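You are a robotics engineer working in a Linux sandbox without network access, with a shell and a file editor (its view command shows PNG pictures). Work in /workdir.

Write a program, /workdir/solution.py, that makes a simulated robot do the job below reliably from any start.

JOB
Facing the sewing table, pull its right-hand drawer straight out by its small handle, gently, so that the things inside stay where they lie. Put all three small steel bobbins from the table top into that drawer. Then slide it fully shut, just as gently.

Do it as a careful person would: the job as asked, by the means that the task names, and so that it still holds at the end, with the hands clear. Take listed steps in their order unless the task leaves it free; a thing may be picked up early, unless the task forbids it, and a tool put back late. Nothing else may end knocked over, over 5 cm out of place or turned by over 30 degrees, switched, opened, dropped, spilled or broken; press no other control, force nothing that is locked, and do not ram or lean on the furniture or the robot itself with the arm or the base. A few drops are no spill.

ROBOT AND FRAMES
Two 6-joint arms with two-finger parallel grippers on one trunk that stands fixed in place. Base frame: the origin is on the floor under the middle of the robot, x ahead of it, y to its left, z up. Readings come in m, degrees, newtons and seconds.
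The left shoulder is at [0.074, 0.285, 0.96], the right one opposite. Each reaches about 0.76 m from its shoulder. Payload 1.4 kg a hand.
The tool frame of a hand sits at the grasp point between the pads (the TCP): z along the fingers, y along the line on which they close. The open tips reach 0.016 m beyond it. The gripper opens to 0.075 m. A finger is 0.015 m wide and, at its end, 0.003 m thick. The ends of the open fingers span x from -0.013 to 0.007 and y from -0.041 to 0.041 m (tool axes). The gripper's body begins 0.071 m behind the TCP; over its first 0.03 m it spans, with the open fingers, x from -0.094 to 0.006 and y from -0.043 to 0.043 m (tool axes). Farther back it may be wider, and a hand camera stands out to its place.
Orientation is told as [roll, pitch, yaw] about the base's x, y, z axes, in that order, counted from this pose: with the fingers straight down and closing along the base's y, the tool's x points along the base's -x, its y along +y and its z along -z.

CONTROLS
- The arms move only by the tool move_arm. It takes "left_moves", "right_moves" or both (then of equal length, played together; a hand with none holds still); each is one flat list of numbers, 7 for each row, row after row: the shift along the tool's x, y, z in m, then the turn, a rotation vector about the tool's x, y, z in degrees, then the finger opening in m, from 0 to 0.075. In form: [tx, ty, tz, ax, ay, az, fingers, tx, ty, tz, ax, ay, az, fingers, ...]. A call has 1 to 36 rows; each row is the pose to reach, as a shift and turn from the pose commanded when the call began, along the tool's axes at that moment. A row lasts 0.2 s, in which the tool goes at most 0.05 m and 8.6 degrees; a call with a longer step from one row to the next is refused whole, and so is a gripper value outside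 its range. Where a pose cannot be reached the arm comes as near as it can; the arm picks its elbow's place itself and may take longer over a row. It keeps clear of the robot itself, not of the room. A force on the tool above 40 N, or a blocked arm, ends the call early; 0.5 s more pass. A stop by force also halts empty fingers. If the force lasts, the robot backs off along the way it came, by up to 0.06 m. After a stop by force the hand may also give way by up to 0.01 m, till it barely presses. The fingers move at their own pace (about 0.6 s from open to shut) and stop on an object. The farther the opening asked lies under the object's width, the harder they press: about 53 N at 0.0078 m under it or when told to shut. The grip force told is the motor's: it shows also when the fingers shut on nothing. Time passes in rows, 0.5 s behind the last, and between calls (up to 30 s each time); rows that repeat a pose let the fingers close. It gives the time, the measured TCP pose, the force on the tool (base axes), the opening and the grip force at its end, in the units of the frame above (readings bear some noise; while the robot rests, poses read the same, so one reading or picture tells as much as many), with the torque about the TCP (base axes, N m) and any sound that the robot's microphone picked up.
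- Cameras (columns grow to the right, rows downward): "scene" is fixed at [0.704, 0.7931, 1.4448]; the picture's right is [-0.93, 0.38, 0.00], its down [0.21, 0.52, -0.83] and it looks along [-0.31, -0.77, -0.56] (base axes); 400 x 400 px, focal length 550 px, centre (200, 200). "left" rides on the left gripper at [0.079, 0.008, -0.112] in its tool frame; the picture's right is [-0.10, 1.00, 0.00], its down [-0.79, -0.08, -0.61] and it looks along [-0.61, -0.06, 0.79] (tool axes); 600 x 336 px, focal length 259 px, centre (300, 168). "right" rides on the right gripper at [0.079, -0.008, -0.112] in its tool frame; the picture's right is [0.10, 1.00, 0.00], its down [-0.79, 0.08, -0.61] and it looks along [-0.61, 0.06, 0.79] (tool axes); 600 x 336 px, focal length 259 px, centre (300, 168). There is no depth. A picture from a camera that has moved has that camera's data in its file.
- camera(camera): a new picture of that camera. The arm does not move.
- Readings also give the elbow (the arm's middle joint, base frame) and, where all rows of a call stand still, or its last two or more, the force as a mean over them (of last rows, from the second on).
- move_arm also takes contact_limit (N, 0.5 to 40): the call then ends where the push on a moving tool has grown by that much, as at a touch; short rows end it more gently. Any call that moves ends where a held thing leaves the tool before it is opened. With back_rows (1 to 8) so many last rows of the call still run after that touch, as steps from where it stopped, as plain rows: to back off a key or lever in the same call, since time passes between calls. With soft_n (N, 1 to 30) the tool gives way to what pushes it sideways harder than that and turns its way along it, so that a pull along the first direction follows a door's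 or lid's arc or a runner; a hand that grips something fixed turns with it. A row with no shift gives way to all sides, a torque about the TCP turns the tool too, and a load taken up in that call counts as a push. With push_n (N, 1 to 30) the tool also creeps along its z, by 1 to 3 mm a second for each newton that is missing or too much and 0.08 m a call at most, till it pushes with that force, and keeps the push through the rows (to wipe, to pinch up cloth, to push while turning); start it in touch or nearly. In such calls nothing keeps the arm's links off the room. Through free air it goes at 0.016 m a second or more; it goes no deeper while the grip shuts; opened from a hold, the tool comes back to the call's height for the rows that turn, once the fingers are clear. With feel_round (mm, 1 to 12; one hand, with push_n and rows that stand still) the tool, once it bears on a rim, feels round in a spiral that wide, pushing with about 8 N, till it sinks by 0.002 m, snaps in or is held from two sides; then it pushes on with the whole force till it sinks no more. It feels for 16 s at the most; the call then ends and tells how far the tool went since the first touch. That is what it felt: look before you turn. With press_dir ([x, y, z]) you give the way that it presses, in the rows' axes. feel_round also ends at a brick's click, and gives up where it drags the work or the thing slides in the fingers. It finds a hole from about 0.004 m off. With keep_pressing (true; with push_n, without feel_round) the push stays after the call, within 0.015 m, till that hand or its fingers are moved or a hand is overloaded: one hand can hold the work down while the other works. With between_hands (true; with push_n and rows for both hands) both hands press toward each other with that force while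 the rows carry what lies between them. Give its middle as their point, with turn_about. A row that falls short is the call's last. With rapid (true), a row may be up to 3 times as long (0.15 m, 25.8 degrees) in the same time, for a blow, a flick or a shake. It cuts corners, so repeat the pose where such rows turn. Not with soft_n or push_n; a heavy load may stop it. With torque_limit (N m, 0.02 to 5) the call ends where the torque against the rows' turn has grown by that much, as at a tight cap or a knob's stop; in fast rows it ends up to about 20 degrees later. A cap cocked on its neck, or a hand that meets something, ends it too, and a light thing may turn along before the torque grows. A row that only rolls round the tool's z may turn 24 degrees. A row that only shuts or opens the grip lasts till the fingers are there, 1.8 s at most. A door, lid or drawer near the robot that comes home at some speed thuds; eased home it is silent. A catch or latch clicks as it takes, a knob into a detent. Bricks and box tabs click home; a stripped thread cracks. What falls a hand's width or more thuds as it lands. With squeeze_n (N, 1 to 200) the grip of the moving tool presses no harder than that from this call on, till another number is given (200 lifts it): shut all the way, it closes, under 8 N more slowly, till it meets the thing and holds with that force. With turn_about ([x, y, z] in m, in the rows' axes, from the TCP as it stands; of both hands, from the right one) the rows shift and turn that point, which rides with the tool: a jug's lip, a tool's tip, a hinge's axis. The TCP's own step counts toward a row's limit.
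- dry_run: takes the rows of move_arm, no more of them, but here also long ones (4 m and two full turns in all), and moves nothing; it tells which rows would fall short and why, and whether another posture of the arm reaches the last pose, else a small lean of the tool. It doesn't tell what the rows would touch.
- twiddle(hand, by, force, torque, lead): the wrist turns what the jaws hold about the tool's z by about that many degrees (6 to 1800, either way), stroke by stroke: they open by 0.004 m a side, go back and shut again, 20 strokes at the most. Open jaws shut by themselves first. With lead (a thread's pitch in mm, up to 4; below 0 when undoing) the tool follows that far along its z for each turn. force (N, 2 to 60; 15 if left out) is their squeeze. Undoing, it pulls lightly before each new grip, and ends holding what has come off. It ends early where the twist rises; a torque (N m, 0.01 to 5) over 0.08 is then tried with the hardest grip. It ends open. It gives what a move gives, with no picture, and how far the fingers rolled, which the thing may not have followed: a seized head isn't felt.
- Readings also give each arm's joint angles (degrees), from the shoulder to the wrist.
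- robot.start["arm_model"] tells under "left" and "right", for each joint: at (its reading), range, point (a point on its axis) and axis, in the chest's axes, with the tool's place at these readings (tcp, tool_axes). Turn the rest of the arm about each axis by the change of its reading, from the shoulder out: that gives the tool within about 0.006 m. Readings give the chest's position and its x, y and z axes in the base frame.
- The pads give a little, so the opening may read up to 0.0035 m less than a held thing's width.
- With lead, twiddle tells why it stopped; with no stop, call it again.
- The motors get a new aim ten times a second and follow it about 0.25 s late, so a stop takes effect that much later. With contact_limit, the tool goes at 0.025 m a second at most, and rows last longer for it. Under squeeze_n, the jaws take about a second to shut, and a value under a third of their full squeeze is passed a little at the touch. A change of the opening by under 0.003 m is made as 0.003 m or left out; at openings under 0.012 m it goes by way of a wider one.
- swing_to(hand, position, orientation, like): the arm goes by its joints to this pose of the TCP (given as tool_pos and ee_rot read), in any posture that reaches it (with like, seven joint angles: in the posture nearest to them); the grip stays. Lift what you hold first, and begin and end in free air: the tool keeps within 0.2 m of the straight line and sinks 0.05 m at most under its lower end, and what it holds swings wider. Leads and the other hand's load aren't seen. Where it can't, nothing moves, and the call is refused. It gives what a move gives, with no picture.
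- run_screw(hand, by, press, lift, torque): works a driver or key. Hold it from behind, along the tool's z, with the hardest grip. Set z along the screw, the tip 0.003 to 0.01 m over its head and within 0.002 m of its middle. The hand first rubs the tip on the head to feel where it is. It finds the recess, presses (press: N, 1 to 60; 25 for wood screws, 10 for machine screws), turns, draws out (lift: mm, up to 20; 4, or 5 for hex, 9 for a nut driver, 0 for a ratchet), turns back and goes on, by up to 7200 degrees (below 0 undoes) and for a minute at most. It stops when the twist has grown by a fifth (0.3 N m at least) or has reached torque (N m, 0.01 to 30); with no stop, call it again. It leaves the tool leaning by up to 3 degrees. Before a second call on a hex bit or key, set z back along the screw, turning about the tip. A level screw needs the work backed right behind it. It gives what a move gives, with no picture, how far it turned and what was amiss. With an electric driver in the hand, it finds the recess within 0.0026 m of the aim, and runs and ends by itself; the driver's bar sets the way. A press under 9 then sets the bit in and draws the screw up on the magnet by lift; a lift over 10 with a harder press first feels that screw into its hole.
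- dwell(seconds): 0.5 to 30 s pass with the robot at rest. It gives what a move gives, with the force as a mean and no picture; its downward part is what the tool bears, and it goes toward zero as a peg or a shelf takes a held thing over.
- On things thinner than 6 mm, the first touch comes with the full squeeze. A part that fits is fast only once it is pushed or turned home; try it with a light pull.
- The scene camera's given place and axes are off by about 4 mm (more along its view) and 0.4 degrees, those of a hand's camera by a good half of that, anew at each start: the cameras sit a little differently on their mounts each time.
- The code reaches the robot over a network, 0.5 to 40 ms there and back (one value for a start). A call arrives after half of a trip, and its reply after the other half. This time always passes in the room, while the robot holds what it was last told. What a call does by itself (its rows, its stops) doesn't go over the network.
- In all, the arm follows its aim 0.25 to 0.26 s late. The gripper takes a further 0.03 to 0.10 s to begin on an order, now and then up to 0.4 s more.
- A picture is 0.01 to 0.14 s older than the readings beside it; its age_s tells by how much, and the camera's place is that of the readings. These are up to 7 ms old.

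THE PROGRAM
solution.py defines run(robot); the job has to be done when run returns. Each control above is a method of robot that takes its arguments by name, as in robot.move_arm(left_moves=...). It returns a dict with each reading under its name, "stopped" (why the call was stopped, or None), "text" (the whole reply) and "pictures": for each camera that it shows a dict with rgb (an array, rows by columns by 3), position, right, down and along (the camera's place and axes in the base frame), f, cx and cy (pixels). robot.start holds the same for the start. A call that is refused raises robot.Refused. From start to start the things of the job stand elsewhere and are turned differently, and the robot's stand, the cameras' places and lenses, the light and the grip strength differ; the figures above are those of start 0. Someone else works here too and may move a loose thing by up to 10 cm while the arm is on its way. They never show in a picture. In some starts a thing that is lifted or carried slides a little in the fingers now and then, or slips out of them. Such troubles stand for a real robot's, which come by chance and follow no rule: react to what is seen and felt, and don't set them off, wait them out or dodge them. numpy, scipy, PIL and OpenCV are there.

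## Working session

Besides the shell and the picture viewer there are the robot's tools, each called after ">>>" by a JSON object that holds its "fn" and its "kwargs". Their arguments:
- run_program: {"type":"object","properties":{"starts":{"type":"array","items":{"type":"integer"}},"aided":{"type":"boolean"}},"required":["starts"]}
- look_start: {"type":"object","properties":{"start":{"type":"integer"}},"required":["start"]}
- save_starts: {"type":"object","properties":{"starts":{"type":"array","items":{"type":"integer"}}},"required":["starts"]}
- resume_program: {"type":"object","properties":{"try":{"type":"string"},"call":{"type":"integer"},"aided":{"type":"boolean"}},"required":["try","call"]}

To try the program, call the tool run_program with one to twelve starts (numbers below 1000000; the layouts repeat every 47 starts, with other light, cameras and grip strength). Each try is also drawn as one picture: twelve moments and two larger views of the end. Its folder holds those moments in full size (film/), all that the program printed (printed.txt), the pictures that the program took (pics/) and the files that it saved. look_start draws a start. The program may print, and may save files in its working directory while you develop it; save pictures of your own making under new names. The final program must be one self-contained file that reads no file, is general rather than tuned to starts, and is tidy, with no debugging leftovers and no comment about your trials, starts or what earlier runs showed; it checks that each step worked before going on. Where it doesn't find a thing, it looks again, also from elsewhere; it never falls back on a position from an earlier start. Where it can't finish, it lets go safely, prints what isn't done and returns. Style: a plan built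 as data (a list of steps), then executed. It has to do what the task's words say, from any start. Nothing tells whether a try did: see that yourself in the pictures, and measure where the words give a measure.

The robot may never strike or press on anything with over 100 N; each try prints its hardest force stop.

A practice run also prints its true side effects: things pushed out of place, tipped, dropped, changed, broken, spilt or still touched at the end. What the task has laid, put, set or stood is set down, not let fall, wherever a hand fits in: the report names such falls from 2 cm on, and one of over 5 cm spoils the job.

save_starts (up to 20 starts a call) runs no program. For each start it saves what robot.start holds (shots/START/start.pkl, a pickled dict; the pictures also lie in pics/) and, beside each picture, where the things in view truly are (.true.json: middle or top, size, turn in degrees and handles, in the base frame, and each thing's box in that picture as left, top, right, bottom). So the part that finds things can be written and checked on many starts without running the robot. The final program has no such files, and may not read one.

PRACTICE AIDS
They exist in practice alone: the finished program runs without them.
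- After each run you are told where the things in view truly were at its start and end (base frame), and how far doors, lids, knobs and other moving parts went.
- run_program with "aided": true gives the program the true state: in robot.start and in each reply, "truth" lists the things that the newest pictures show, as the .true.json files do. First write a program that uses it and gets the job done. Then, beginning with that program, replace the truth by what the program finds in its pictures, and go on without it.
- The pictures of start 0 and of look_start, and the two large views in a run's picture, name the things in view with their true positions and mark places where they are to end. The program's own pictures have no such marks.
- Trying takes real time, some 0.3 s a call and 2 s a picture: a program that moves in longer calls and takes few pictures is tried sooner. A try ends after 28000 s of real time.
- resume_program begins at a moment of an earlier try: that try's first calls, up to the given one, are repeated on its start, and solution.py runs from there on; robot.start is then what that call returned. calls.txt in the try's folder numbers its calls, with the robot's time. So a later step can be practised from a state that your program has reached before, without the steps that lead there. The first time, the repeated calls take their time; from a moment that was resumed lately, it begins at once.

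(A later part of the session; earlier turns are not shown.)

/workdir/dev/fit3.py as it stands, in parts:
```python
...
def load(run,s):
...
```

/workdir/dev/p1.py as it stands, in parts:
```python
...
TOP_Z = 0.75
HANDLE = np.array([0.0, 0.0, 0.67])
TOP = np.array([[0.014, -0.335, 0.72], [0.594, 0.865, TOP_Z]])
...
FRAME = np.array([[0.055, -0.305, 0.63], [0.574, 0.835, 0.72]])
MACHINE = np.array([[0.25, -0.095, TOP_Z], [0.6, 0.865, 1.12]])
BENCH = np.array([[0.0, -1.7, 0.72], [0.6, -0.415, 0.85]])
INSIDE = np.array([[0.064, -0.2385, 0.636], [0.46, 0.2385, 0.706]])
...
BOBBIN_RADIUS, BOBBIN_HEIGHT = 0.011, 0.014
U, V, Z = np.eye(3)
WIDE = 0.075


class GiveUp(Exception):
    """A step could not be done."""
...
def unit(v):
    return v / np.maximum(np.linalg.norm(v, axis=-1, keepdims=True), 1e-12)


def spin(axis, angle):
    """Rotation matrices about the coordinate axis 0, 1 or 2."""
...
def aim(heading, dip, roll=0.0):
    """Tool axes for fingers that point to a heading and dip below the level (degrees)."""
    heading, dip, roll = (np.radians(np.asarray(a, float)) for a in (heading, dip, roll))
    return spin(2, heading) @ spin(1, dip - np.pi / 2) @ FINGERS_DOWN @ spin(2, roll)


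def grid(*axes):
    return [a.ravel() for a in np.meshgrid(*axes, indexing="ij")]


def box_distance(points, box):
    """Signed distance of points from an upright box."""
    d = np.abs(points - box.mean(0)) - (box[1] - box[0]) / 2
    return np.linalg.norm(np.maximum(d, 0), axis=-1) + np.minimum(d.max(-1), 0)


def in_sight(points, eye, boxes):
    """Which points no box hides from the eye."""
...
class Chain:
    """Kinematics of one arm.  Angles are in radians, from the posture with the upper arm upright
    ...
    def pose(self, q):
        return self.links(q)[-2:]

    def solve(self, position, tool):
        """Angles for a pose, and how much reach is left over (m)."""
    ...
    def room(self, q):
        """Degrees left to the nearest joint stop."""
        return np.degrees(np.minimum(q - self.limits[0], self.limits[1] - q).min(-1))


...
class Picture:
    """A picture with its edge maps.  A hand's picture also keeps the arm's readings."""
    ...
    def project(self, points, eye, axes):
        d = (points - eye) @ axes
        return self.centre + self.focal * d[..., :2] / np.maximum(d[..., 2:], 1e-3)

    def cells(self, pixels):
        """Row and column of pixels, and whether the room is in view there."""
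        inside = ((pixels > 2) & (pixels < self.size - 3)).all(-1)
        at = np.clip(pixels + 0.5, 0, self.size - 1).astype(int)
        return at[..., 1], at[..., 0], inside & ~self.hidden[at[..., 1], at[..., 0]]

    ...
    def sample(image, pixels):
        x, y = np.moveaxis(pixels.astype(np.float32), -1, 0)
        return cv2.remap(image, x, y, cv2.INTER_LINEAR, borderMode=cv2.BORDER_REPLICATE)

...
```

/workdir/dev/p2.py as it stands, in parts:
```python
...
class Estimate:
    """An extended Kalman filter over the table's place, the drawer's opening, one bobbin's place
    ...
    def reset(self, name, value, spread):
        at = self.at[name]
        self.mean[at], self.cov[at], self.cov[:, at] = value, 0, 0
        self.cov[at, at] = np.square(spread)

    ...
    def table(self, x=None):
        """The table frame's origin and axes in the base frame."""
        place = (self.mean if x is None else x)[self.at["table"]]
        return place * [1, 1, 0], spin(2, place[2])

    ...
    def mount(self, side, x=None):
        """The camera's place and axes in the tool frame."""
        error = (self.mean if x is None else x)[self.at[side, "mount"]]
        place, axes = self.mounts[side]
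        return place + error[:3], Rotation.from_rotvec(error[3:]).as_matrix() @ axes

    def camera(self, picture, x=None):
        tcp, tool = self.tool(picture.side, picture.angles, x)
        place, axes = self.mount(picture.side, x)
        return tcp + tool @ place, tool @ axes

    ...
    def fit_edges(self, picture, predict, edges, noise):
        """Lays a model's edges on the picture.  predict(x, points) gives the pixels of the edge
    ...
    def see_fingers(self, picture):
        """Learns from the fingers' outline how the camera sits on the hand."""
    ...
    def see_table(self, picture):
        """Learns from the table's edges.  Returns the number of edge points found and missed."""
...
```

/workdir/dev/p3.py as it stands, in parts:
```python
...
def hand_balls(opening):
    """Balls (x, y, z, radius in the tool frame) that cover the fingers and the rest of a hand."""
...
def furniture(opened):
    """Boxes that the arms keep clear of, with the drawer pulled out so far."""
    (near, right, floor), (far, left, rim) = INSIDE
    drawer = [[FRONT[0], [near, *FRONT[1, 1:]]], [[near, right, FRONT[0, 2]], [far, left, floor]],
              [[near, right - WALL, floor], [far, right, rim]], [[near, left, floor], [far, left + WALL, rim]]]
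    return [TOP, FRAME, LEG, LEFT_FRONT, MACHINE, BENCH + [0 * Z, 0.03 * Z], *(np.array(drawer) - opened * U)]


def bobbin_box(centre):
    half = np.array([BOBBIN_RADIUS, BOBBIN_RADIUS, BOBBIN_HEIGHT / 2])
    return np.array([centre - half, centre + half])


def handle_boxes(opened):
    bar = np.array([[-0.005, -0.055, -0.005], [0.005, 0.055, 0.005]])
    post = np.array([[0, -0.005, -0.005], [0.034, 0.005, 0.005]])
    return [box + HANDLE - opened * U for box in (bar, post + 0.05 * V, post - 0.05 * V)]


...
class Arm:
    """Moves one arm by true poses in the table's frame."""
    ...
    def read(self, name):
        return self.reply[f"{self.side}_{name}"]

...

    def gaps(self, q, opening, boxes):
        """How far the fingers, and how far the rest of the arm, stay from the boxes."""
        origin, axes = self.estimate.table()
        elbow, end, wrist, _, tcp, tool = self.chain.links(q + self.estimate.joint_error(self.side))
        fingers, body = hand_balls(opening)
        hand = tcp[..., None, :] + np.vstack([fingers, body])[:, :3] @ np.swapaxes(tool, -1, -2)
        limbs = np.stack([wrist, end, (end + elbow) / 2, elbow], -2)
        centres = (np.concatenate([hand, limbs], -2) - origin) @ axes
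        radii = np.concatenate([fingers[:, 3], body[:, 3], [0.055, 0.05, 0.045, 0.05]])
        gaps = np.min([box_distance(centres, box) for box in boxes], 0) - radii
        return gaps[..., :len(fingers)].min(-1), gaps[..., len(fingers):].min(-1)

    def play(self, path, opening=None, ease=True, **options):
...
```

```bash
cd /workdir && cat >> dev/p2.py <<'E'

    def bobbin(self, x=None):
        return np.append((self.mean if x is None else x)[self.at["bobbin"]], TOP_Z + BOBBIN_HEIGHT / 2)

    def see_bobbin(self, picture, spotted):
        """Learns from a bobbin on the table, spotted in this picture at about this place.
        Returns the share of its rims that was found."""
        def predict(x, points):
            return picture.project(self.bobbin(x) + points, *self.camera(picture, x))

        eye, axes = self.camera(picture)
        if np.linalg.norm(spotted - self.bobbin()) > 0.01:
            self.reset("bobbin", spotted[:2], [0.03, 0.03])
        pixel, slopes = self.slopes(lambda x: predict(x, np.zeros(3)), self.mean)
        blur = 0.003 * picture.focal / np.linalg.norm(spotted - eye)
        gain = self.cov @ slopes.T @ np.linalg.inv(slopes @ self.cov @ slopes.T + blur ** 2 * np.eye(2))
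        self.mean = self.mean + gain @ (picture.project(spotted, eye, axes) - pixel)
        self.cov = self.cov - gain @ slopes @ self.cov
        self.cov = (self.cov + self.cov.T) / 2
        mean, cov, found = self.fit_edges(picture, predict, bobbin_rims(eye - spotted), 1.5)
        if found.mean() > 0.55:
            self.mean, self.cov = mean, cov
        return found.mean()
E
cat >> dev/p1.py <<'E'


def bobbin_rims(toward_eye):
    """Points, with directions, on a bobbin's upper rim, its hole and the near part of its lower rim."""
    near = np.arctan2(toward_eye[1], toward_eye[0])
    rims = []
    for radius, z, angles in ((BOBBIN_RADIUS, 1, np.arange(0, 360, 12)), (0.0033, 1, np.arange(0, 360, 36)),
                              (BOBBIN_RADIUS, -1, np.arange(-72, 73, 12))):
        axes = spin(2, near + np.radians(angles))
        rims.append(np.hstack([radius * axes[..., 0] + z * BOBBIN_HEIGHT / 2 * Z, axes[..., 1]]))
    return np.vstack(rims)


class Plan:
    """A picture laid out on a level plane, a millimetre to the cell."""

    def __init__(self, picture, eye, axes, area, level, screens):
        self.picture, self.eye, self.axes, self.screens = picture, eye, axes, screens
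        u, v = np.meshgrid(*(np.arange(low, high, 0.001) for low, high in np.transpose(area)), indexing="ij")
        self.points = np.dstack([u, v, np.full(u.shape, level)])
        self.seen = self.shows(self.points.reshape(-1, 3)).reshape(u.shape)
        self.tint = picture.sample(picture.tint, picture.project(self.points, eye, axes))

    def shows(self, points):
        pixels = self.picture.project(points, self.eye, self.axes)
        return self.picture.cells(pixels)[2] & in_sight(points, self.eye, self.screens)

    def around(self, values, inner, outer):
        """The mean of the values in a ring round each cell, and the share of that ring in view."""
        radius = np.hypot(*np.mgrid[-outer:outer + 1, -outer:outer + 1])
        ring = ((radius >= inner) & (radius <= outer)).astype(np.float32)
        total, share = (cv2.filter2D(np.float32(a), -1, ring / ring.sum(), borderType=cv2.BORDER_CONSTANT)
                        for a in (values * self.seen, self.seen))
        return total / np.maximum(share, 0.01), share

    def bobbins(self):
        """Centres of the bobbin-sized patches that are as grey as steel."""
        steel = np.clip((0.42 - np.abs(self.tint - 0.22).max(2)) / 0.15, 0, 1)
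        (disc, whole), (ring, share) = self.around(steel, 0, 10), self.around(steel, 19, 25)
        score = cv2.GaussianBlur((disc - 1.5 * ring) * np.clip(whole / 0.8, 0, 1) * (share > 0.3), (0, 0), 2)
        peaks = (score > 0.5) & (score == ndimage.maximum_filter(score, 33))
        return list(self.points[peaks])

    def cushion(self):
        """Centre of the red pin cushion, if all of it is in view."""
        red = (self.tint[..., 0] > 1.0) & (self.tint[..., 1] < 0.5)
        disc, whole = self.around(red, 0, 32)
        best = np.unravel_index(cv2.GaussianBlur(disc * whole, (0, 0), 4).argmax(), disc.shape)
        return self.points[best] if disc[best] > 0.7 and whole[best] > 0.95 else None
E
cat > dev/t_det.py <<'E'
import sys,time,pickle; sys.path.insert(0,'dev')
exec(''.join(open(f'/workdir/dev/p{k}.py').read() for k in (1,2,3)))
np.set_printoptions(precision=1,suppress=True,linewidth=170)
L=pickle.load(open('dev/layouts.pkl','rb'))
for s in (2,3,8):
    log=pickle.load(open(f'runs/006_start{s}/log.pkl','rb')); st=log[0][2]; H,B=L[s]
    ch={k:Chain(st,k) for k in ('left','right')}; e=Estimate(st,ch); e.reset('table',[H[0],H[1],-np.pi/4],[.001,.001,.001]); last=st
    for k in ch:
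        p=Picture(st['pictures'][k],k,ch[k].angles(st[k+'_joint angles']),WIDE); e.see_fingers(p); e.see_table(p)
    for n,k,o in log[1:]:
        if n!='camera': last=o; continue
        sd=k['camera']; p=Picture(o['pictures'][sd],sd,ch[sd].angles(last[sd+'_joint angles']),WIDE); r=e.see_table(p); eye,ax=e.camera(p)
        if sd=='left' or eye[2]<0.87: continue
        t=time.time(); pl=Plan(p,eye,ax,[[0.005,-0.345],[0.5,0.3]],0.761,[MACHINE]); D=pl.bobbins(); t=time.time()-t; out=[]
        for d in D:
            err=min((d[:2]-b for b in B),key=np.linalg.norm); e2=copy.deepcopy(e); f=e2.see_bobbin(p,d-[0,0,.004]); err2=min((e2.bobbin()[:2]-b for b in B),key=np.linalg.norm)
            out.append(f'{err*1e3}{err2*1e3}{f:.2f}')
        c=pl.cushion()
        print(s,r,f'{t:.2f}',int(pl.shows(np.c_[B,[.76]*3]).sum()),*out,None if c is None else c*1e3)
E
python3 dev/t_det.py
```

```text
2 (47, 10) 0.12 3 [-4.  -3.5][-3.7 -4.5]0.57 [-3.8 -0.6][-6.5 -2.5]0.77 [-10.2  -0.2][-8.8  1. ]0.64 [138.2 181.4][138.2 181.4]0.32 [ 297. -233.  761.]
2 (37, 37) 0.12 1 [-1.   1.5][-1.   1.5]0.32 [139.2 179.4][139.2 179.4]0.32 None
2 (101, 24) 0.11 3 [-3.  -2.5][-3.1 -1.9]0.66 [-2.8  1.4][-5.3 -0.5]0.87 [-8.2  2.8][-6.6  2.4]0.75 [138.2 184.4][138.2 184.4]0.32 [ 290. -231.  761.]
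2 (108, 34) 0.10 3 [-4.   0.5][-1.9  0.2]0.75 [-22.8 -85.6][-22.8 -85.6]0.38 [ 1.2 -0.6][-1.9  0.4]0.91 [-0.2  1.8][-0.8  1.3]0.81 [139.2 190.4][139.2 190.4]0.40 None
2 (40, 6) 0.11 2 [-4.   1.5][-4.   1.5]0.49 [0.2 1.4][0.2 1.4]0.53 [138.2 182.4][138.2 182.4]0.28 None
2 (46, 24) 0.11 0 [-35.  325.5][-35.  325.5]0.28 [140.2 177.4][140.2 177.4]0.55 None
2 (29, 34) 0.11 3 [-3.  -1.5][-2.9 -1.4]0.64 [-1.8  0.4][-4.1 -0.8]0.77 [-8.2  2.8][-5.   1.6]0.68 [138.2 200.4][138.2 200.4]0.47 [ 292. -235.  761.]
2 (43, 7) 0.12 2 [-0.8 -1.6][-4.6 -0.5]0.75 [-19.2   9.8][-4.3  1.1]0.70 [135.2 183.4][135.2 183.4]0.43 [130.8 -24.2][130.8 -24.2]0.23 None
2 (98, 39) 0.10 3 [-3.   0.5][-2.4  0.3]0.66 [-0.8  0.4][-3.   0.3]0.87 [-64.2 -30.2][-64.2 -30.2]0.36 [-6.2  1.8][-3.2  1.6]0.81 [140.2 188.4][140.2 188.4]0.34 None
2 (19, 8) 0.10 0 None
2 (19, 8) 0.11 0 None
2 (119, 27) 0.11 3 [-21.    5.5][-21.    5.5]0.51 [7.  0.5][7.  0.5]0.53 [9.2 0.4][1.4 1.9]0.72 [-34.2  13.8][-43.3  16.4]0.57 [20.8 -5.2][20.8 -5.2]0.53 None
3 (63, 19) 0.11 3 [1.3 2.4][1.3 2.4]0.32 [-3.2  1. ][-3.2  1. ]0.47 [-1.5  2.3][-1.5  2.3]0.51 [ 416.5 -108.7][ 416.5 -108.7]0.30 [ 328. -240.  761.]
3 (93, 27) 0.11 3 [-0.7  4.4][0.2 2.5]0.72 [-2.2  1. ][-0.9  2.1]0.68 [-0.5  2.3][-0.4  1.7]0.62 [  15.5 -114.7][  15.5 -114.7]0.21 None
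3 (98, 64) 0.12 2 [-2.2 -2. ][-1.8  0.5]0.62 [-1.5  2.3][-1.5  2.3]0.40 [208.8  91. ][208.8  91. ]0.30 None
3 (113, 33) 0.11 3 [-1.7  4.4][-1.7  4.4]0.49 [-3.2 -1. ][-1.5  0.8]0.58 [ 18.8 353. ][ 18.8 353. ]0.40 [ 21.8 148. ][ 21.8 148. ]0.17 [ 21.8 263. ][ 21.8 263. ]0.19 [-2.5  0.3][-2.5  0.3]0.51 [206.8  90. ][206.8  90. ]0.38 [ 313. -225.  761.]
3 (122, 76) 0.11 3 [-2.7  4.4][-2.   1.3]0.64 [-2.2 -2. ][-1.5  0.4]0.74 [-2.5  0.3][-1.6  1.6]0.60 [144.8 140. ][144.8 140. ]0.30 [206.8  93. ][206.8  93. ]0.51 None
3 (38, 9) 0.10 3 [-2.7  0.4][-2.7  0.4]0.51 [-2.2 -2. ][-1.9 -1.3]0.87 [-1.5 -0.7][-1.5 -0.7]0.55 [ 287. -232.  761.]
3 (77, 7) 0.12 3 [-2.7  3.4][-2.7  3.4]0.34 [-2.2  0. ][-2.  -0.4]0.62 [-1.5  1.3][-1.5  1.3]0.34 [  98.5 -114.7][  98.5 -114.7]0.34 None
3 (62, 5) 0.10 3 [-1.7  3.4][-1.7  3.4]0.53 [-2.2  0. ][-2.2  0. ]0.53 [-1.5  1.3][-1.5  1.3]0.43 [208.8 159. ][208.8 159. ]0.36 [ 295. -232.  761.]
3 (84, 13) 0.11 3 [-3.7  1.4][-1.1  1.8]0.57 [-2.2  0. ][-2.2  0. ]0.49 [-1.5  1.3][-1.5  1.3]0.36 [  90.5 -112.7][  90.5 -112.7]0.38 [207.8 286. ][207.8 286. ]0.30 None
3 (38, 12) 0.10 1 [3.8 6. ][-0.3  3. ]0.62 [203.8  99. ][203.8  99. ]0.21 None
3 (72, 6) 0.10 1 [-23.2   4. ][-23.2   4. ]0.43 [7.8 1. ][0.4 2. ]0.64 None
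3 (40, 10) 0.11 0 [ 22.8 284. ][ 22.8 284. ]0.26 [204.8 102. ][204.8 102. ]0.25 None
8 (77, 32) 0.11 3 [-3.9 -5.4][-2.5 -3.2]0.91 [-5.1 -2.1][-3.9 -1.7]0.72 [-2.2  1. ][-5.1 -0.9]0.89 [178.1 173.6][178.1 173.6]0.34 [ 294. -229.  761.]
8 (35, 9) 0.10 1 [-2.9 -1.4][-2.9 -1.3]0.83 [ 56.8 163. ][ 56.8 163. ]0.43 None
8 (40, 5) 0.11 1 [ 4.9 -0.1][ 4.9 -0.1]0.26 [-1.2 -2. ][-3.3 -1.8]0.89 [   8.8 -114. ][   8.8 -114. ]0.38 [ 279. -237.  761.]
8 (33, 12) 0.11 1 [-3.9 -2.4][-3.9 -2.4]0.53 [ 53.8 160. ][ 53.8 160. ]0.38 None
8 (69, 21) 0.10 3 [-2.9 -2.4][-2.1 -2.3]0.79 [-5.1 -1.1][-3.1 -1.3]0.72 [-0.2  1. ][-4.6 -1.1]0.87 [ 280. -233.  761.]
8 (98, 8) 0.10 3 [ -56.1 -117.1][ -56.1 -117.1]0.26 [-2.9 -1.4][-1.6  0.1]0.83 [ -16.1 -117.1][ -16.1 -117.1]0.36 [-5.1 -0.1][-2.2  0.2]0.79 [1.8 1. ][-2.6  0.9]0.81 [ 55.8 161. ][ 55.8 161. ]0.43 [ 291.8 -115. ][ 291.8 -115. ]0.21 None
8 (78, 24) 0.10 3 [-2.9 -0.4][-1.4 -0.1]0.77 [ -27.1 -115.1][ -27.1 -115.1]0.02 [-6.1 -0.1][-2.  -0.1]0.77 [ 3.8 -0. ][-1.5  0.3]0.83 [ 54.8 161. ][ 54.8 161. ]0.40 [ 292.8 -113. ][ 292.8 -113. ]0.15 [ 303. -236.  761.]
8 (46, 19) 0.11 3 [-3.9 -6.4][-2.7 -4.4]0.87 [-4.1 -3.1][-3.3 -2.4]0.66 [-1.2  1. ][-4.6 -1.4]0.85 [176.1 301.6][176.1 301.6]0.30 [178.1 135.6][178.1 135.6]0.21 [ 298. -230.  761.]
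8 (101, 15) 0.11 3 [-3.9 -3.4][-2.  -2.7]0.57 [-6.1 -1.1][-2.9 -1.9]0.66 [  22.9 -112.1][  22.9 -112.1]0.09 [ 0.8 -1. ][-3.5 -1.1]0.89 [ 53.8 158. ][ 53.8 158. ]0.36 [ 292.8 -111. ][ 292.8 -111. ]0.19 [ 309. -239.  761.]
8 (24, 3) 0.11 0 None
8 (35, 16) 0.11 1 [ -9.9 230.6][ -9.9 230.6]0.32 [5.1 3.6][0.8 1.7]0.74 [ 52.8 163. ][ 52.8 163. ]0.19 None
8 (118, 27) 0.11 2 [ -93.1 -114.1][ -93.1 -114.1]0.30 [-24.9  -6.4][-0.1  2.7]0.70 [13.1  7.6][3.6 4.2]0.74 [-27.1   0.9][-27.1   0.9]0.43 None
```

```bash
cd /workdir && python3 - <<'E'
s=open('dev/p1.py').read()
s=s[:s.index('class Plan:')]+'''class Overview:
    """A picture laid out on the level of the tops of bobbins that lie on a box, a millimetre to the cell."""

    def __init__(self, picture, eye, axes, area, screens):
        self.picture, self.eye, self.axes, self.screens = picture, eye, axes, screens
        u, v = np.meshgrid(*(np.arange(low - 0.03, high + 0.03, 0.001) for low, high in area.T[:2]), indexing="ij")
        self.points = np.dstack([u, v, np.full(u.shape, area[1, 2] + BOBBIN_HEIGHT)])
        self.within = box_distance(self.points[..., :2], area[:, :2]) < 0
        self.seen = self.shows(self.points.reshape(-1, 3)).reshape(u.shape)
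        pixels = picture.project(self.points, eye, axes)
        self.tint, self.light = picture.sample(picture.tint, pixels), np.log(picture.sample(picture.rgb, pixels).mean(2) + 5)

    def shows(self, points):
        pixels = self.picture.project(points, self.eye, self.axes)
        return self.picture.cells(pixels)[2] & in_sight(points, self.eye, self.screens)

    @staticmethod
    def around(values, counted, inner, outer):
        """The mean of the counted values in a ring round each cell, and the share counted."""
        radius = np.hypot(*np.mgrid[-outer:outer + 1, -outer:outer + 1])
        ring = ((radius >= inner) & (radius <= outer)).astype(np.float32)
        total, share = (cv2.filter2D(np.float32(a), -1, ring / ring.sum(), borderType=cv2.BORDER_CONSTANT)
                        for a in (values * counted, counted))
        return total / np.maximum(share, 0.01), share

    def bobbins(self):
        """Centres of the bobbin-sized discs of steel grey; a dark hole in the middle adds to the score."""
        steel = np.clip((0.42 - np.abs(self.tint - 0.22).max(2)) / 0.15, 0, 1)
        disc, whole = self.around(steel, self.seen, 0, 9)
        ring, share = self.around(steel, self.seen & self.within, 20, 26)
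        hole = self.around(self.light, self.seen, 5, 8)[0] - self.around(self.light, self.seen, 0, 2)[0]
        score = (disc - 1.2 * ring + disc * np.clip(hole, 0, 0.6)) * ((whole > 0.8) & (share > 0.15) & self.within)
        peaks = (score > THR) & (score == ndimage.maximum_filter(score, 33))
        self.sc = score[peaks]
        return list(self.points[peaks] - BOBBIN_HEIGHT / 2 * Z)

    def cushion(self):
        """Centre of the red pin cushion, if all of it is in view."""
        red = (self.tint[..., 0] > 1.0) & (self.tint[..., 1] < 0.5)
        disc, whole = self.around(red, self.seen, 0, 38)
        best = np.unravel_index(cv2.GaussianBlur(disc * whole, (0, 0), 4).argmax(), disc.shape)
        if disc[best] < 0.55 or whole[best] < 0.95:
            return None
        ray = self.points[best] - self.eye
        return self.eye + ray * (TOP_Z + 0.024 - self.eye[2]) / ray[2]
THR=0.85
'''
s=s.replace("MACHINE = np.array([[0.25, -0.095, TOP_Z], [0.6, 0.865, 1.12]])","MACHINE = np.array([[0.25, -0.095, TOP_Z], [0.6, 0.865, 1.12]])")
open('dev/p1.py','w').write(s)
s=open('dev/t_det.py').read()
s=s.replace("Plan(p,eye,ax,[[0.005,-0.345],[0.5,0.3]],0.761,[MACHINE])","Overview(p,eye,ax,np.array([[0.014,-0.335,0],[0.5,0.3,0.75]]),[MACHINE])").replace("d-[0,0,.004]","d").replace("for d in D:","for d,sc in zip(D,pl.sc):").replace("f'{err*1e3}{err2*1e3}{f:.2f}'","f'T{sc:.2f}/{f:.1f}' if np.linalg.norm(err)<0.014 else f'F{sc:.2f}({d[0]:.2f},{d[1]:.2f})'").replace("L=pickle","THR=0.6\nL=pickle")
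open('dev/t_det.py','w').write(s)
E
python3 dev/t_det.py
```

```text
2 (47, 10) 0.21 3 T1.44/0.6 T1.44/0.5 T1.44/0.6 T1.44/0.6 T1.44/0.6 T1.44/0.6 T1.44/0.7 T1.44/0.6 T1.44/0.6 T1.44/0.6 T1.44/0.6 T1.44/0.6 T1.44/0.6 T1.44/0.7 T1.44/0.7 T1.44/0.6 T1.44/0.7 T1.44/0.7 T1.44/0.7 T1.44/0.7 T1.44/0.7 T1.49/0.8 T1.49/0.8 T1.49/0.7 T1.49/0.8 T1.49/0.8 T1.49/0.8 T1.49/0.8 T1.49/0.8 T1.49/0.8 T1.49/0.8 T1.49/0.8 T1.49/0.7 T1.49/0.8 T1.49/0.8 T1.49/0.8 T1.49/0.7 T1.49/0.8 T1.52/0.6 F0.68(0.24,-0.07) [ 275. -239.  774.]
2 (37, 37) 0.23 1 T1.47/0.3 F0.67(0.06,0.10) F0.68(0.19,0.10) F0.78(0.24,-0.08) None
2 (101, 24) 0.19 3 T1.51/0.6 T1.51/0.7 T1.51/0.7 T1.51/0.7 T1.51/0.6 T1.51/0.6 T1.51/0.6 T1.51/0.7 T1.51/0.7 T1.51/0.7 T1.51/0.7 T1.51/0.7 T1.50/0.8 T1.50/0.9 T1.50/0.8 T1.50/0.8 T1.50/0.8 T1.50/0.9 T1.50/0.8 T1.50/0.8 T1.50/0.9 T1.50/0.8 T1.50/0.8 T1.50/0.9 T1.50/0.9 T1.50/0.8 T1.50/0.8 T1.50/0.9 T1.50/0.8 F0.69(0.18,0.09) T1.56/0.8 F0.71(0.24,-0.07) [ 272.6 -237.3  774. ]
2 (108, 34) 0.19 3 T1.59/0.8 T1.59/0.7 F0.72(0.05,0.20) F0.89(0.08,-0.33) T1.59/1.0 F0.69(0.13,-0.33) F0.77(0.17,-0.33) F0.64(0.18,0.19) T1.37/0.8 F0.76(0.24,-0.06) None
2 (40, 6) 0.19 2 T1.60/0.5 T1.60/0.5 T1.60/0.5 T1.60/0.5 T1.60/0.5 T1.60/0.4 T1.57/0.5 F0.69(0.19,0.11) F1.00(0.24,-0.07) F1.00(0.24,-0.07) F1.00(0.24,-0.07) F1.00(0.24,-0.07) F1.00(0.24,-0.07) F1.00(0.24,-0.07) F1.00(0.24,-0.07) F1.00(0.24,-0.07) F1.00(0.24,-0.07) F1.00(0.24,-0.07) F1.00(0.24,-0.07) F1.00(0.24,-0.07) F1.00(0.24,-0.07) F1.00(0.24,-0.07) F1.00(0.24,-0.07) F1.00(0.24,-0.07) F1.00(0.24,-0.07) F1.00(0.24,-0.07) F1.00(0.24,-0.07) F1.00(0.24,-0.07) F1.00(0.24,-0.07) F1.00(0.24,-0.07) F1.00(0.25,-0.07) F1.00(0.25,-0.07) F1.00(0.25,-0.07) F1.00(0.25,-0.07) F1.00(0.25,-0.07) F1.00(0.25,-0.07) F1.00(0.25,-0.07) F1.00(0.25,-0.07) F1.00(0.25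,-0.07) F1.00(0.25,-0.07) None
2 (46, 24) 0.20 0 F0.66(0.02,-0.12) F0.70(0.02,-0.09) F0.89(0.02,0.01) F0.96(0.02,0.06) F1.32(0.02,0.12) F0.79(0.02,0.17) F1.23(0.02,0.22) F0.75(0.02,0.28) F0.62(0.07,0.09) F0.81(0.25,-0.08) None
2 (29, 34) 0.19 3 T1.44/0.7 T1.44/0.7 T1.44/0.6 T1.44/0.7 T1.44/0.7 T1.44/0.7 T1.44/0.7 T1.44/0.7 T1.44/0.7 T1.44/0.7 T1.44/0.7 T1.44/0.7 T1.44/0.7 T1.44/0.7 T1.44/0.7 T1.44/0.7 T1.44/0.7 T1.44/0.7 T1.44/0.7 T1.44/0.6 T1.44/0.7 T1.56/0.8 T1.56/0.8 T1.56/0.7 T1.56/0.7 T1.56/0.7 T1.56/0.7 T1.56/0.8 T1.56/0.8 T1.56/0.7 T1.56/0.7 T1.45/0.7 F0.98(0.24,-0.06) [ 275.  -237.1  774. ]
2 (43, 7) 0.18 2 T1.58/0.7 F0.84(0.11,-0.33) F0.61(0.16,-0.33) T1.08/0.7 F0.69(0.24,-0.07) F0.77(0.33,-0.33) F0.64(0.38,-0.33) F0.63(0.40,-0.33) None
2 (98, 39) 0.18 3 T1.48/0.6 T1.48/0.7 T1.48/0.6 T1.48/0.6 T1.48/0.6 T1.48/0.6 T1.48/0.7 T1.48/0.6 T1.48/0.6 T1.48/0.6 T1.48/0.6 T1.48/0.6 T1.48/0.7 T1.48/0.6 T1.48/0.6 T1.48/0.6 T1.48/0.6 T1.48/0.6 T1.48/0.7 T1.48/0.6 T1.48/0.6 T1.48/0.6 F0.70(0.06,0.20) T1.58/0.8 T1.58/0.9 T1.58/0.9 T1.58/0.8 T1.58/0.9 T1.58/0.9 F0.67(0.14,-0.33) T1.49/0.8 F0.68(0.25,-0.33) F0.79(0.25,-0.07) F0.68(0.29,-0.33) None
2 (19, 8) 0.18 0 None
2 (19, 8) 0.18 0 F0.63(0.05,0.19) F0.62(0.06,0.11) None
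2 (119, 27) 0.18 3 F0.80(0.02,-0.20) F0.64(0.03,-0.32) T0.94/0.5 T1.16/0.6 F0.71(0.15,-0.33) F0.88(0.17,-0.29) T0.76/0.6 None
3 (63, 19) 0.17 3 T1.21/0.3 T1.56/0.5 F0.80(0.05,0.19) T1.45/0.4 F0.63(0.43,-0.33) F0.75(0.48,-0.33) [ 285.1 -236.8  774. ]
3 (93, 27) 0.17 3 T1.29/0.6 T1.58/0.7 F0.78(0.06,0.26) F0.74(0.06,0.29) T1.50/0.6 F0.64(0.08,-0.33) F0.62(0.11,-0.33) None
3 (98, 64) 0.18 2 T1.42/0.6 T1.46/0.3 T1.46/0.4 T1.46/0.5 T1.46/0.4 T1.46/0.4 T1.46/0.4 T1.46/0.4 T1.46/0.4 T1.46/0.4 F0.61(0.24,0.28) F0.78(0.25,-0.07) None
3 (113, 33) 0.18 3 T1.40/0.4 T1.52/0.7 F0.86(0.05,0.18) F0.65(0.06,0.09) F0.63(0.06,-0.02) T1.53/0.5 F0.77(0.24,-0.08) [ 282.5 -235.1  774. ]
3 (122, 76) 0.18 3 T1.43/0.6 T1.53/0.7 F0.62(0.06,0.10) T1.54/0.5 F0.66(0.18,-0.03) F0.67(0.19,-0.01) F0.78(0.24,-0.08) None
3 (38, 9) 0.18 3 T1.46/0.5 T1.46/0.6 T1.46/0.5 T1.46/0.5 T1.46/0.6 T1.46/0.5 T1.46/0.6 T1.51/0.9 T1.51/0.9 T1.51/0.9 T1.51/0.9 T1.51/0.9 T1.51/0.9 T1.51/0.9 T1.51/0.9 T1.51/0.9 T1.51/0.8 T1.51/0.9 T1.48/0.6 T1.48/0.5 F0.68(0.25,0.11) [ 275.6 -238.4  774. ]
3 (77, 7) 0.18 3 T1.36/0.3 T1.42/0.6 T1.42/0.6 T1.42/0.5 T1.42/0.5 T1.42/0.6 T1.42/0.5 T1.42/0.6 T1.42/0.6 T1.42/0.6 T1.42/0.6 T1.42/0.6 T1.42/0.5 T1.42/0.5 T1.42/0.6 T1.42/0.5 T1.42/0.5 T1.37/0.4 T1.37/0.3 T1.37/0.4 T1.37/0.4 T1.37/0.4 T1.37/0.4 F0.64(0.16,-0.33) F0.64(0.19,-0.33) None
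3 (62, 5) 0.17 3 T1.32/0.5 T1.56/0.5 T1.56/0.6 T1.54/0.5 F0.65(0.24,0.28) F0.73(0.25,-0.01) [ 272.7 -236.3  774. ]
3 (84, 13) 0.17 3 T1.43/0.5 T1.36/0.4 T1.36/0.5 T1.36/0.5 T1.36/0.5 T1.36/0.4 T1.36/0.5 T1.36/0.5 T1.36/0.5 T1.36/0.4 T1.36/0.5 T1.36/0.5 T1.36/0.4 T1.36/0.5 T1.36/0.4 T1.36/0.5 T1.36/0.5 T1.36/0.5 T1.36/0.5 T1.36/0.4 T1.36/0.4 T1.36/0.5 T1.36/0.4 F0.60(0.14,0.18) F0.92(0.17,-0.33) F0.66(0.18,0.18) F0.68(0.19,0.27) F0.76(0.24,0.12) F0.67(0.24,0.28) None
3 (38, 12) 0.19 1 T1.42/0.6 F0.68(0.23,-0.07) None
3 (72, 6) 0.17 1 T1.21/0.6 None
3 (40, 10) 0.17 0 F0.71(0.05,0.20) F0.68(0.06,0.12) F0.68(0.24,-0.06) None
8 (77, 32) 0.17 3 F0.61(0.06,0.19) F0.62(0.06,0.10) T1.52/0.9 T1.58/0.8 F0.63(0.18,0.18) T1.58/0.9 F0.65(0.19,0.10) F0.71(0.24,0.05) F0.66(0.24,0.28) [ 274.3 -237.4  774. ]
8 (35, 9) 0.18 1 T1.50/0.7 T1.50/0.8 T1.50/0.7 T1.50/0.7 T1.50/0.8 T1.50/0.7 T1.50/0.8 T1.50/0.8 T1.50/0.8 T1.50/0.7 T1.50/0.7 T1.50/0.8 T1.50/0.8 F0.61(0.19,0.19) F0.80(0.25,-0.07) F0.61(0.25,0.00) F0.60(0.25,0.04) F0.61(0.25,0.08) F0.61(0.25,0.14) F0.61(0.25,0.18) F0.73(0.25,0.28) None
8 (40, 5) 0.17 1 T0.65/0.2 T1.56/1.0 T1.56/1.0 T1.56/0.9 F0.70(0.19,0.18) T1.56/1.0 T1.56/0.9 T1.56/0.9 F0.75(0.20,-0.33) F0.72(0.25,-0.07) F0.60(0.25,0.17) F0.60(0.25,0.22) F0.72(0.25,0.28) F0.69(0.31,-0.33) F0.68(0.36,-0.33) F0.65(0.38,-0.33) [ 268.9 -236.4  774. ]
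8 (33, 12) 0.17 1 F0.62(0.05,0.18) T1.53/0.5 F0.72(0.24,-0.07) None
8 (69, 21) 0.17 3 T1.57/0.9 T1.53/0.8 F0.94(0.13,-0.33) T1.53/0.9 [ 260.6 -236.1  774. ]
8 (98, 8) 0.17 3 F0.70(0.06,0.19) T1.51/0.8 F0.63(0.09,-0.33) T1.55/0.8 T1.60/0.8 F0.77(0.24,-0.07) None
8 (78, 24) 0.19 3 F0.71(0.05,0.19) T1.46/0.8 F0.87(0.08,-0.33) T1.44/0.8 F0.63(0.18,0.05) T1.49/0.9 F0.72(0.24,-0.07) F0.69(0.25,-0.33) F0.70(0.29,-0.33) F0.77(0.34,-0.33) F0.68(0.39,-0.33) F0.73(0.43,-0.33) F0.77(0.48,-0.33) [ 272.1 -236.5  774. ]
8 (46, 19) 0.18 3 T1.51/0.8 T1.48/0.7 T1.48/0.6 T1.48/0.6 T1.48/0.6 T1.48/0.6 T1.59/0.9 T1.59/0.9 F0.67(0.18,0.09) F0.63(0.24,0.18) F0.69(0.24,0.01) [ 276.9 -237.3  774. ]
8 (101, 15) 0.18 3 F0.71(0.05,0.18) T1.56/0.6 T1.51/0.7 T1.51/0.7 F0.85(0.13,-0.33) F0.61(0.18,0.06) T1.60/0.9 T1.60/0.9 F0.72(0.24,-0.08) F0.70(0.30,-0.33) F0.69(0.33,-0.33) F0.69(0.37,-0.33) F0.70(0.42,-0.33) F0.79(0.48,-0.33) [ 273.8 -238.   774. ]
8 (24, 3) 0.18 0 F0.61(0.18,0.12) F0.67(0.24,0.08) F0.61(0.24,0.28) None
8 (35, 16) 0.17 1 F0.68(0.05,0.20) F0.71(0.05,0.11) T1.41/0.8 F0.65(0.18,0.11) F0.69(0.24,-0.07) None
8 (118, 27) 0.17 2 F0.91(0.02,-0.33) F1.22(0.04,-0.12) T1.39/0.8 F0.98(0.08,-0.23) F0.66(0.11,-0.04) F0.69(0.17,-0.33) F0.70(0.21,-0.33) F0.67(0.25,-0.33) F0.67(0.27,-0.33) F0.66(0.32,-0.33) F0.65(0.37,-0.33) F0.62(0.41,-0.33) F0.74(0.48,-0.33) None
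```

```bash
cd /workdir && python3 - <<'E'
s=open('dev/p1.py').read()
s=s.replace('''        self.seen = self.shows(self.points.reshape(-1, 3)).reshape(u.shape)
''','''        behind = eye + (self.points - eye) * (eye[2] - area[1, 2]) / (eye[2] - self.points[..., 2:])
        self.backed = box_distance(behind[..., :2], area[:, :2]) < -0.003
        self.seen = self.shows(self.points.reshape(-1, 3)).reshape(u.shape)
''')
s=s.replace('''        ring, share = self.around(steel, self.seen & self.within, 20, 26)
''','''        ring, share = self.around(steel, self.seen & self.backed, 20, 26)
''')
s=s.replace('''        score = (disc - 1.2 * ring + disc * np.clip(hole, 0, 0.6)) * ((whole > 0.8) & (share > 0.15) & self.within)
        peaks = (score > THR) & (score == ndimage.maximum_filter(score, 33))
''','''        score = disc * (0.75 + 0.25 * self.around(self.backed, self.seen, 0, 12)[0] + 0.6 * np.tanh(hole / 0.5)) - 1.5 * ring
        score = cv2.GaussianBlur(score * ((whole > 0.8) & (share > 0.15) & self.within), (0, 0), 1)
        peaks = (score > least) & (score == ndimage.maximum_filter(score, 31))
''').replace("def bobbins(self):","def bobbins(self, least):").replace("THR=0.85\n","")
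open('dev/p1.py','w').write(s)
E
cat > dev/p4.py <<'E'

# ---------------------------------------------------------------- choosing poses

def enough(value, plenty):
    """Up to 1 as a margin grows to plenty; falls off steeply once the margin is gone."""
    share = value / plenty
    return np.where(share < 0, 3 * share, np.minimum(share, 1))


def best_of(arm, stops, tool, opening, boxes, merit, fingers_avoid=None, margins=(0.01, 0.02)):
    """Picks among candidates, each a tool orientation with a few TCP places (stops) that must be
    reached.  Returns the best one's index and score, and the gaps that the fingers and the arm keep."""
    q, reached = arm.solve(np.array(stops), tool)
    usable = np.flatnonzero(reached.all(0))
    if not len(usable):
        return None, -np.inf, None
    q = q[:, usable]
    ease = enough(arm.chain.solve(*arm.chain.pose(q))[1].min(0), 0.015) + enough(arm.chain.room(q).min(0), 12)
    ease += np.broadcast_to(merit, len(tool))[usable] - 0.05 * (q[0, :, 4:] ** 2).sum(1)
    best = (None, -np.inf, None)
    for part in np.array_split(np.argsort(-ease), len(ease) // 150 + 1):
        if ease[part[0]] + 2 < best[1]:
            break
        gaps = np.min(arm.gaps(q[:, part], opening, boxes, fingers_avoid), 1)
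        score = ease[part] + enough(gaps[0], margins[0]) + enough(gaps[1], margins[1])
        k = score.argmax()
        if score[k] > best[1]:
            best = (usable[part[k]], score[k], gaps[:, k])
    return best


def plan_view(arm, point, distance, boxes):
    """A pose from which the hand's camera sees a point well, from about this distance."""
    place, axes = arm.estimate.mount(arm.side)
    heading, dip, share = grid(np.arange(-60, 121, 10), np.arange(45, 91, 9), [0.85, 1, 1.2])
    tool = aim(heading, dip)
    ray = unit(axes @ [0, -0.3, 1])
    position = point - tool @ place - distance * share[:, None] * (tool @ ray)
    k, _, gaps = best_of(arm, [position], tool, WIDE, boxes, -((dip - 85) / 50) ** 2 - np.abs(share - 1), margins=(0.05, 0.05))
    return None if k is None or gaps.min() < 0.02 else (position[k], tool[k])


def plan_handle(arm, opened):
    """The score, TCP (with the drawer shut) and tool axes for a hold on the handle over its whole way."""
    heading, dip, flip, along = grid(np.arange(-30, 61, 5), np.arange(0, 51, 5), [-1, 1], [-0.02, 0, 0.02])
    ahead = aim(heading, dip)[..., 2]
    across = flip[:, None] * unit(np.cross(ahead, V))
    tool = np.stack([np.cross(across, ahead), across, ahead], -1)
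    position = HANDLE + along[:, None] * V - tool @ [-0.003, 0, 0.002]
    stops = [position + 0.005 * U, position - opened / 2 * U, position - opened * U, position - opened * U - 0.06 * ahead]
    merit = -0.2 * (heading / 45) ** 2 - 0.1 * ((dip - 25) / 25) ** 2 - 5 * np.abs(along)
    k, score, gaps = best_of(arm, stops, tool, HANDLE_OPENING, furniture(0) + handle_boxes(0)[1:], merit, margins=(0.008, 0.025))
    return (-np.inf, None, None) if k is None or gaps.min() < 0.002 else (score, position[k], tool[k])


def pinch_place(centre, tool):
    """The TCP at which the pads hold a bobbin with the tips just off the table."""
    tips = hand_balls(BOBBIN_OPENING)[0]
    lowest = (tool[..., 2, :] @ tips[:, :3].T - tips[:, 3]).min(-1)
    position = centre - tool @ [-0.002, 0, 0.009]
    position[..., 2] = TOP_Z + 0.003 - lowest
    return position


def way_out(tool):
    """The direction in which a hand leaves a bobbin."""
    return unit(Z - tool[..., 2])


def plan_pinch(arm, centre, opened, things):
    """TCP and tool axes for picking up a bobbin, or None if it lies too far or too tight."""
    heading, dip = grid(np.arange(-45, 136, 7.5), np.arange(42, 91, 3))
    tool = aim(heading, dip)
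    position = pinch_place(centre, tool)
    stops = [position, position + 0.025 * way_out(tool), position + 0.07 * way_out(tool), position + 0.025 * Z]
    k, _, gaps = best_of(arm, stops, tool, BOBBIN_OPENING, furniture(opened) + things, -0.3 * ((dip - 80) / 30) ** 2, things + [MACHINE])
    return None if k is None or gaps[0] < 0.002 or gaps[1] < 0.01 else (position[k], tool[k])


def plan_set_down(arm, held, grip_dip, opened, stowed):
    """TCP and tool axes that stand a bobbin, held at this place of the tool, on the drawer's floor."""
    front = INSIDE[0, 0] - opened
    u, v, heading, dip = grid(np.arange(front + 0.045, -0.05, 0.02), np.arange(-0.2, 0.03, 0.02),
                              np.arange(30, 136, 15), np.arange(55, 91, 7))
    tool, tilt = aim(heading, dip), np.radians(np.abs(dip - grip_dip))
    height = BOBBIN_HEIGHT / 2 * np.cos(tilt) + BOBBIN_RADIUS * np.sin(tilt)
    centre = np.column_stack([u, v, INSIDE[0, 2] + height + 0.001])
    position = centre - tool @ held
    tips = hand_balls(BOBBIN_OPENING)[0]
    position[:, 2] = np.maximum(position[:, 2], INSIDE[0, 2] + 0.003 - (tool[:, 2] @ tips[:, :3].T - tips[:, 3]).min(-1))
    apart = np.min([np.linalg.norm(centre - other, axis=1) for other in stowed] + [np.ones(len(u))], 0)
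    merit = enough(apart - 0.035, 0.02) + enough(v - INSIDE[0, 1] - 0.03, 0.04) - (tilt / 0.7) ** 2 - 0.5 * np.hypot(u, v + 0.14)
    boxes = furniture(opened) + [bobbin_box(other) for other in stowed]
    walls = [box for box in boxes if box[1, 2] > INSIDE[0, 2]]
    k, _, gaps = best_of(arm, [position + up * Z for up in (0, 0.05, 0.12)], tool, BOBBIN_OPENING, boxes, merit, walls, (0.015, 0.02))
    if k is None or gaps.min() < 0.004:
        raise GiveUp("there is no place within reach in the drawer")
    return position[k], tool[k]


def plan_drag(arm, centre, opened, things):
    """TCP, tool axes and shift for drawing a bobbin nearer under the shut fingertips."""
    heading, dip, roll, way = grid(np.arange(0, 91, 7.5), np.arange(22, 60, 4), np.arange(-60, 61, 20), np.arange(150, 301, 15))
    tool, tips = aim(heading, dip, roll), hand_balls(0)[0][:6]
    heights = tool[:, 2] @ tips[:, :3].T - tips[:, 3]
    low = np.exp((heights.min(1, keepdims=True) - heights) / 0.0007)
    contact = np.einsum("nij,nj->ni", tool, low @ tips[:, :3] / low.sum(1, keepdims=True))
    position = centre - contact
    position[:, 2] = TOP_Z + BOBBIN_HEIGHT - heights.min(1)
    shift = 0.08 * spin(2, np.radians(way))[..., 0]
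    origin, axes = arm.estimate.table()
    shoulder = (arm.chain.base - origin) @ axes
    gain = np.linalg.norm(centre - shoulder) - np.linalg.norm(centre + shift - shoulder, axis=1)
    track = centre + np.linspace(0.15, 1, 7)[:, None, None] * shift
    free = np.min([box_distance(track, box) for box in things + [MACHINE]], 0) - BOBBIN_RADIUS
    inside = -box_distance(track[-1, :, :2], TOP[:, :2])
    merit = (gain / 0.08 + enough(free.min(0), 0.012) + enough(free[-1], 0.04) + enough(inside - 0.03, 0.02)
             + dip / 100 - 0.1 * (roll / 60) ** 2)
    stops = [position, position + 0.05 * way_out(tool), position + shift / 2, position + shift]
    k, _, gaps = best_of(arm, stops, tool, 0, furniture(opened) + things, merit, things + [MACHINE])
    if k is None or gaps.min() < -0.004:
        raise GiveUp("a bobbin lies out of reach")
    return position[k], tool[k], shift[k]
E
python3 - <<'E'
s=open('/workdir/dev/p3.py').read()
s=s.replace('''    def gaps(self, q, opening, boxes):
        """How far the fingers, and how far the rest of the arm, stay from the boxes."""''','''    def gaps(self, q, opening, boxes, fingers_avoid=None):
        """How far the fingers, and how far the rest of the arm, stay from the boxes."""''')
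s=s.replace('''        gaps = np.min([box_distance(centres, box) for box in boxes], 0) - radii
        return gaps[..., :len(fingers)].min(-1), gaps[..., len(fingers):].min(-1)
''','''        parts = ((slice(len(fingers)), fingers_avoid or boxes), (slice(len(fingers), None), boxes))
        return [np.min([box_distance(centres[..., part, :], box) - radii[part] for box in avoid], (0, -1))
                for part, avoid in parts]
''')
open('/workdir/dev/p3.py','w').write(s)
s=open('/workdir/dev/p1.py').read()
s=s.replace("WIDE = 0.075\n","WIDE, HANDLE_OPENING, BOBBIN_OPENING = 0.075, 0.036, 0.04\n")
open('/workdir/dev/p1.py','w').write(s)
E
cat > dev/t_plan.py <<'E'
import sys,time,pickle; sys.path.insert(0,'dev')
exec(''.join(open(f'/workdir/dev/p{k}.py').read() for k in (1,2,3,4)))
np.set_printoptions(precision=0,suppress=True,linewidth=150)
class R: pass
r=R(); d=r.start=pickle.load(open(f'shots/0/start.pkl','rb'))
L=pickle.load(open('dev/layouts.pkl','rb'))
CU=np.array([[0.25,-0.268,0.75],[0.313,-0.206,0.79]]); OP=0.28
def hd(t): return f'h{np.degrees(np.arctan2(-t[0,1],t[1,1])):.0f} d{np.degrees(np.arcsin(-t[2,2])):.0f}'
def g(arm,p,t,op,bx,fa): return ' g%.0f/%.0f'%tuple(1e3*np.array(arm.gaps(arm.solve(p,t)[0],op,bx,fa)))
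for s in map(int,sys.argv[1:]):
    H,B=L[s]; t0=time.time()
    ch={k:Chain(d,k) for k in ('left','right')}; e=Estimate(d,ch); e.reset('table',[H[0],H[1],-np.pi/4],[.01,.01,.01]); arm=Arm(r,'right',e)
    B=[np.r_[b,0.757] for b in B]; B.sort(key=lambda b:arm.chain.solve(b@e.table()[1].T+e.table()[0],aim(0,90))[1],reverse=True)
    out=[str([round(float(plan_handle(Arm(r,k,e),OP)[0]),2) for k in ch])]; st=[]
    for i,b in enumerate(B):
        th=[CU]+[bobbin_box(o) for o in B[i+1:]]
        P=plan_pinch(arm,b,OP,th)
        while P is None:
            p,t,sh=plan_drag(arm,b,OP,th); out.append(f'DRAG {hd(t)} roll{np.degrees(np.arcsin(t[2,1])):.0f} {sh[:2]*1e3} sp{arm.chain.solve(*arm.chain.pose(arm.solve(p,t)[0]))[1]*1e3:.0f}'+g(arm,p,t,0,furniture(OP)+th,th)); b=b+sh; P=plan_pinch(arm,b,OP,th)
        p,t=P; held=(b-p)@t
        p2,t2=plan_set_down(arm,held,np.degrees(np.arcsin(-t[2,2])),OP,st); st.append(p2+t2@held)
        out.append(f'| {hd(t)} -> {hd(t2)} {st[-1][:2]*1e3}'+g(arm,p2,t2,0.04,furniture(OP),None))
    print(s,*out,f'{time.time()-t0:.1f}s')
E
python3 dev/t_plan.py 0 1 2 10 11 13 14 15 17 20 23 25 26 30 34 40 41
```

```text
0 [3.62, 3.68] | h53 d81 -> h90 d83 [ -71. -140.] g5/25 | h53 d75 -> h90 d76 [-71. -80.] g4/25 | h23 d45 -> h75 d55 [-71. -20.] g6/30 0.3sTraceback (most recent call last):
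  File "/workdir/dev/t_plan.py", line 21, in <module>
    p2,t2=plan_set_down(arm,held,np.degrees(np.arcsin(-t[2,2])),OP,st); st.append(p2+t2@held)
          ~~~~~~~~~~~~~^^^^^^^^^^^^^^^^^^^^^^^^^^^^^^^^^^^^^^^^^^^^^^^
  File "<string>", line 768, in plan_set_down
GiveUp: there is no place within reach in the drawer
```

```bash
cd /workdir && sed -i 's/raise GiveUp("there is no place within reach in the drawer")/raise GiveUp(f"there is no place within reach in the drawer {gaps} {position[k]} {heading[k]} {dip[k]} {grip_dip}")/' dev/p4.py && python3 dev/t_plan.py 1 2>&1 | tail -1
```

```text
GiveUp: there is no place within reach in the drawer [ 0. -0.] [-0. -0.  1.] 90 55 45.00000000000001
```

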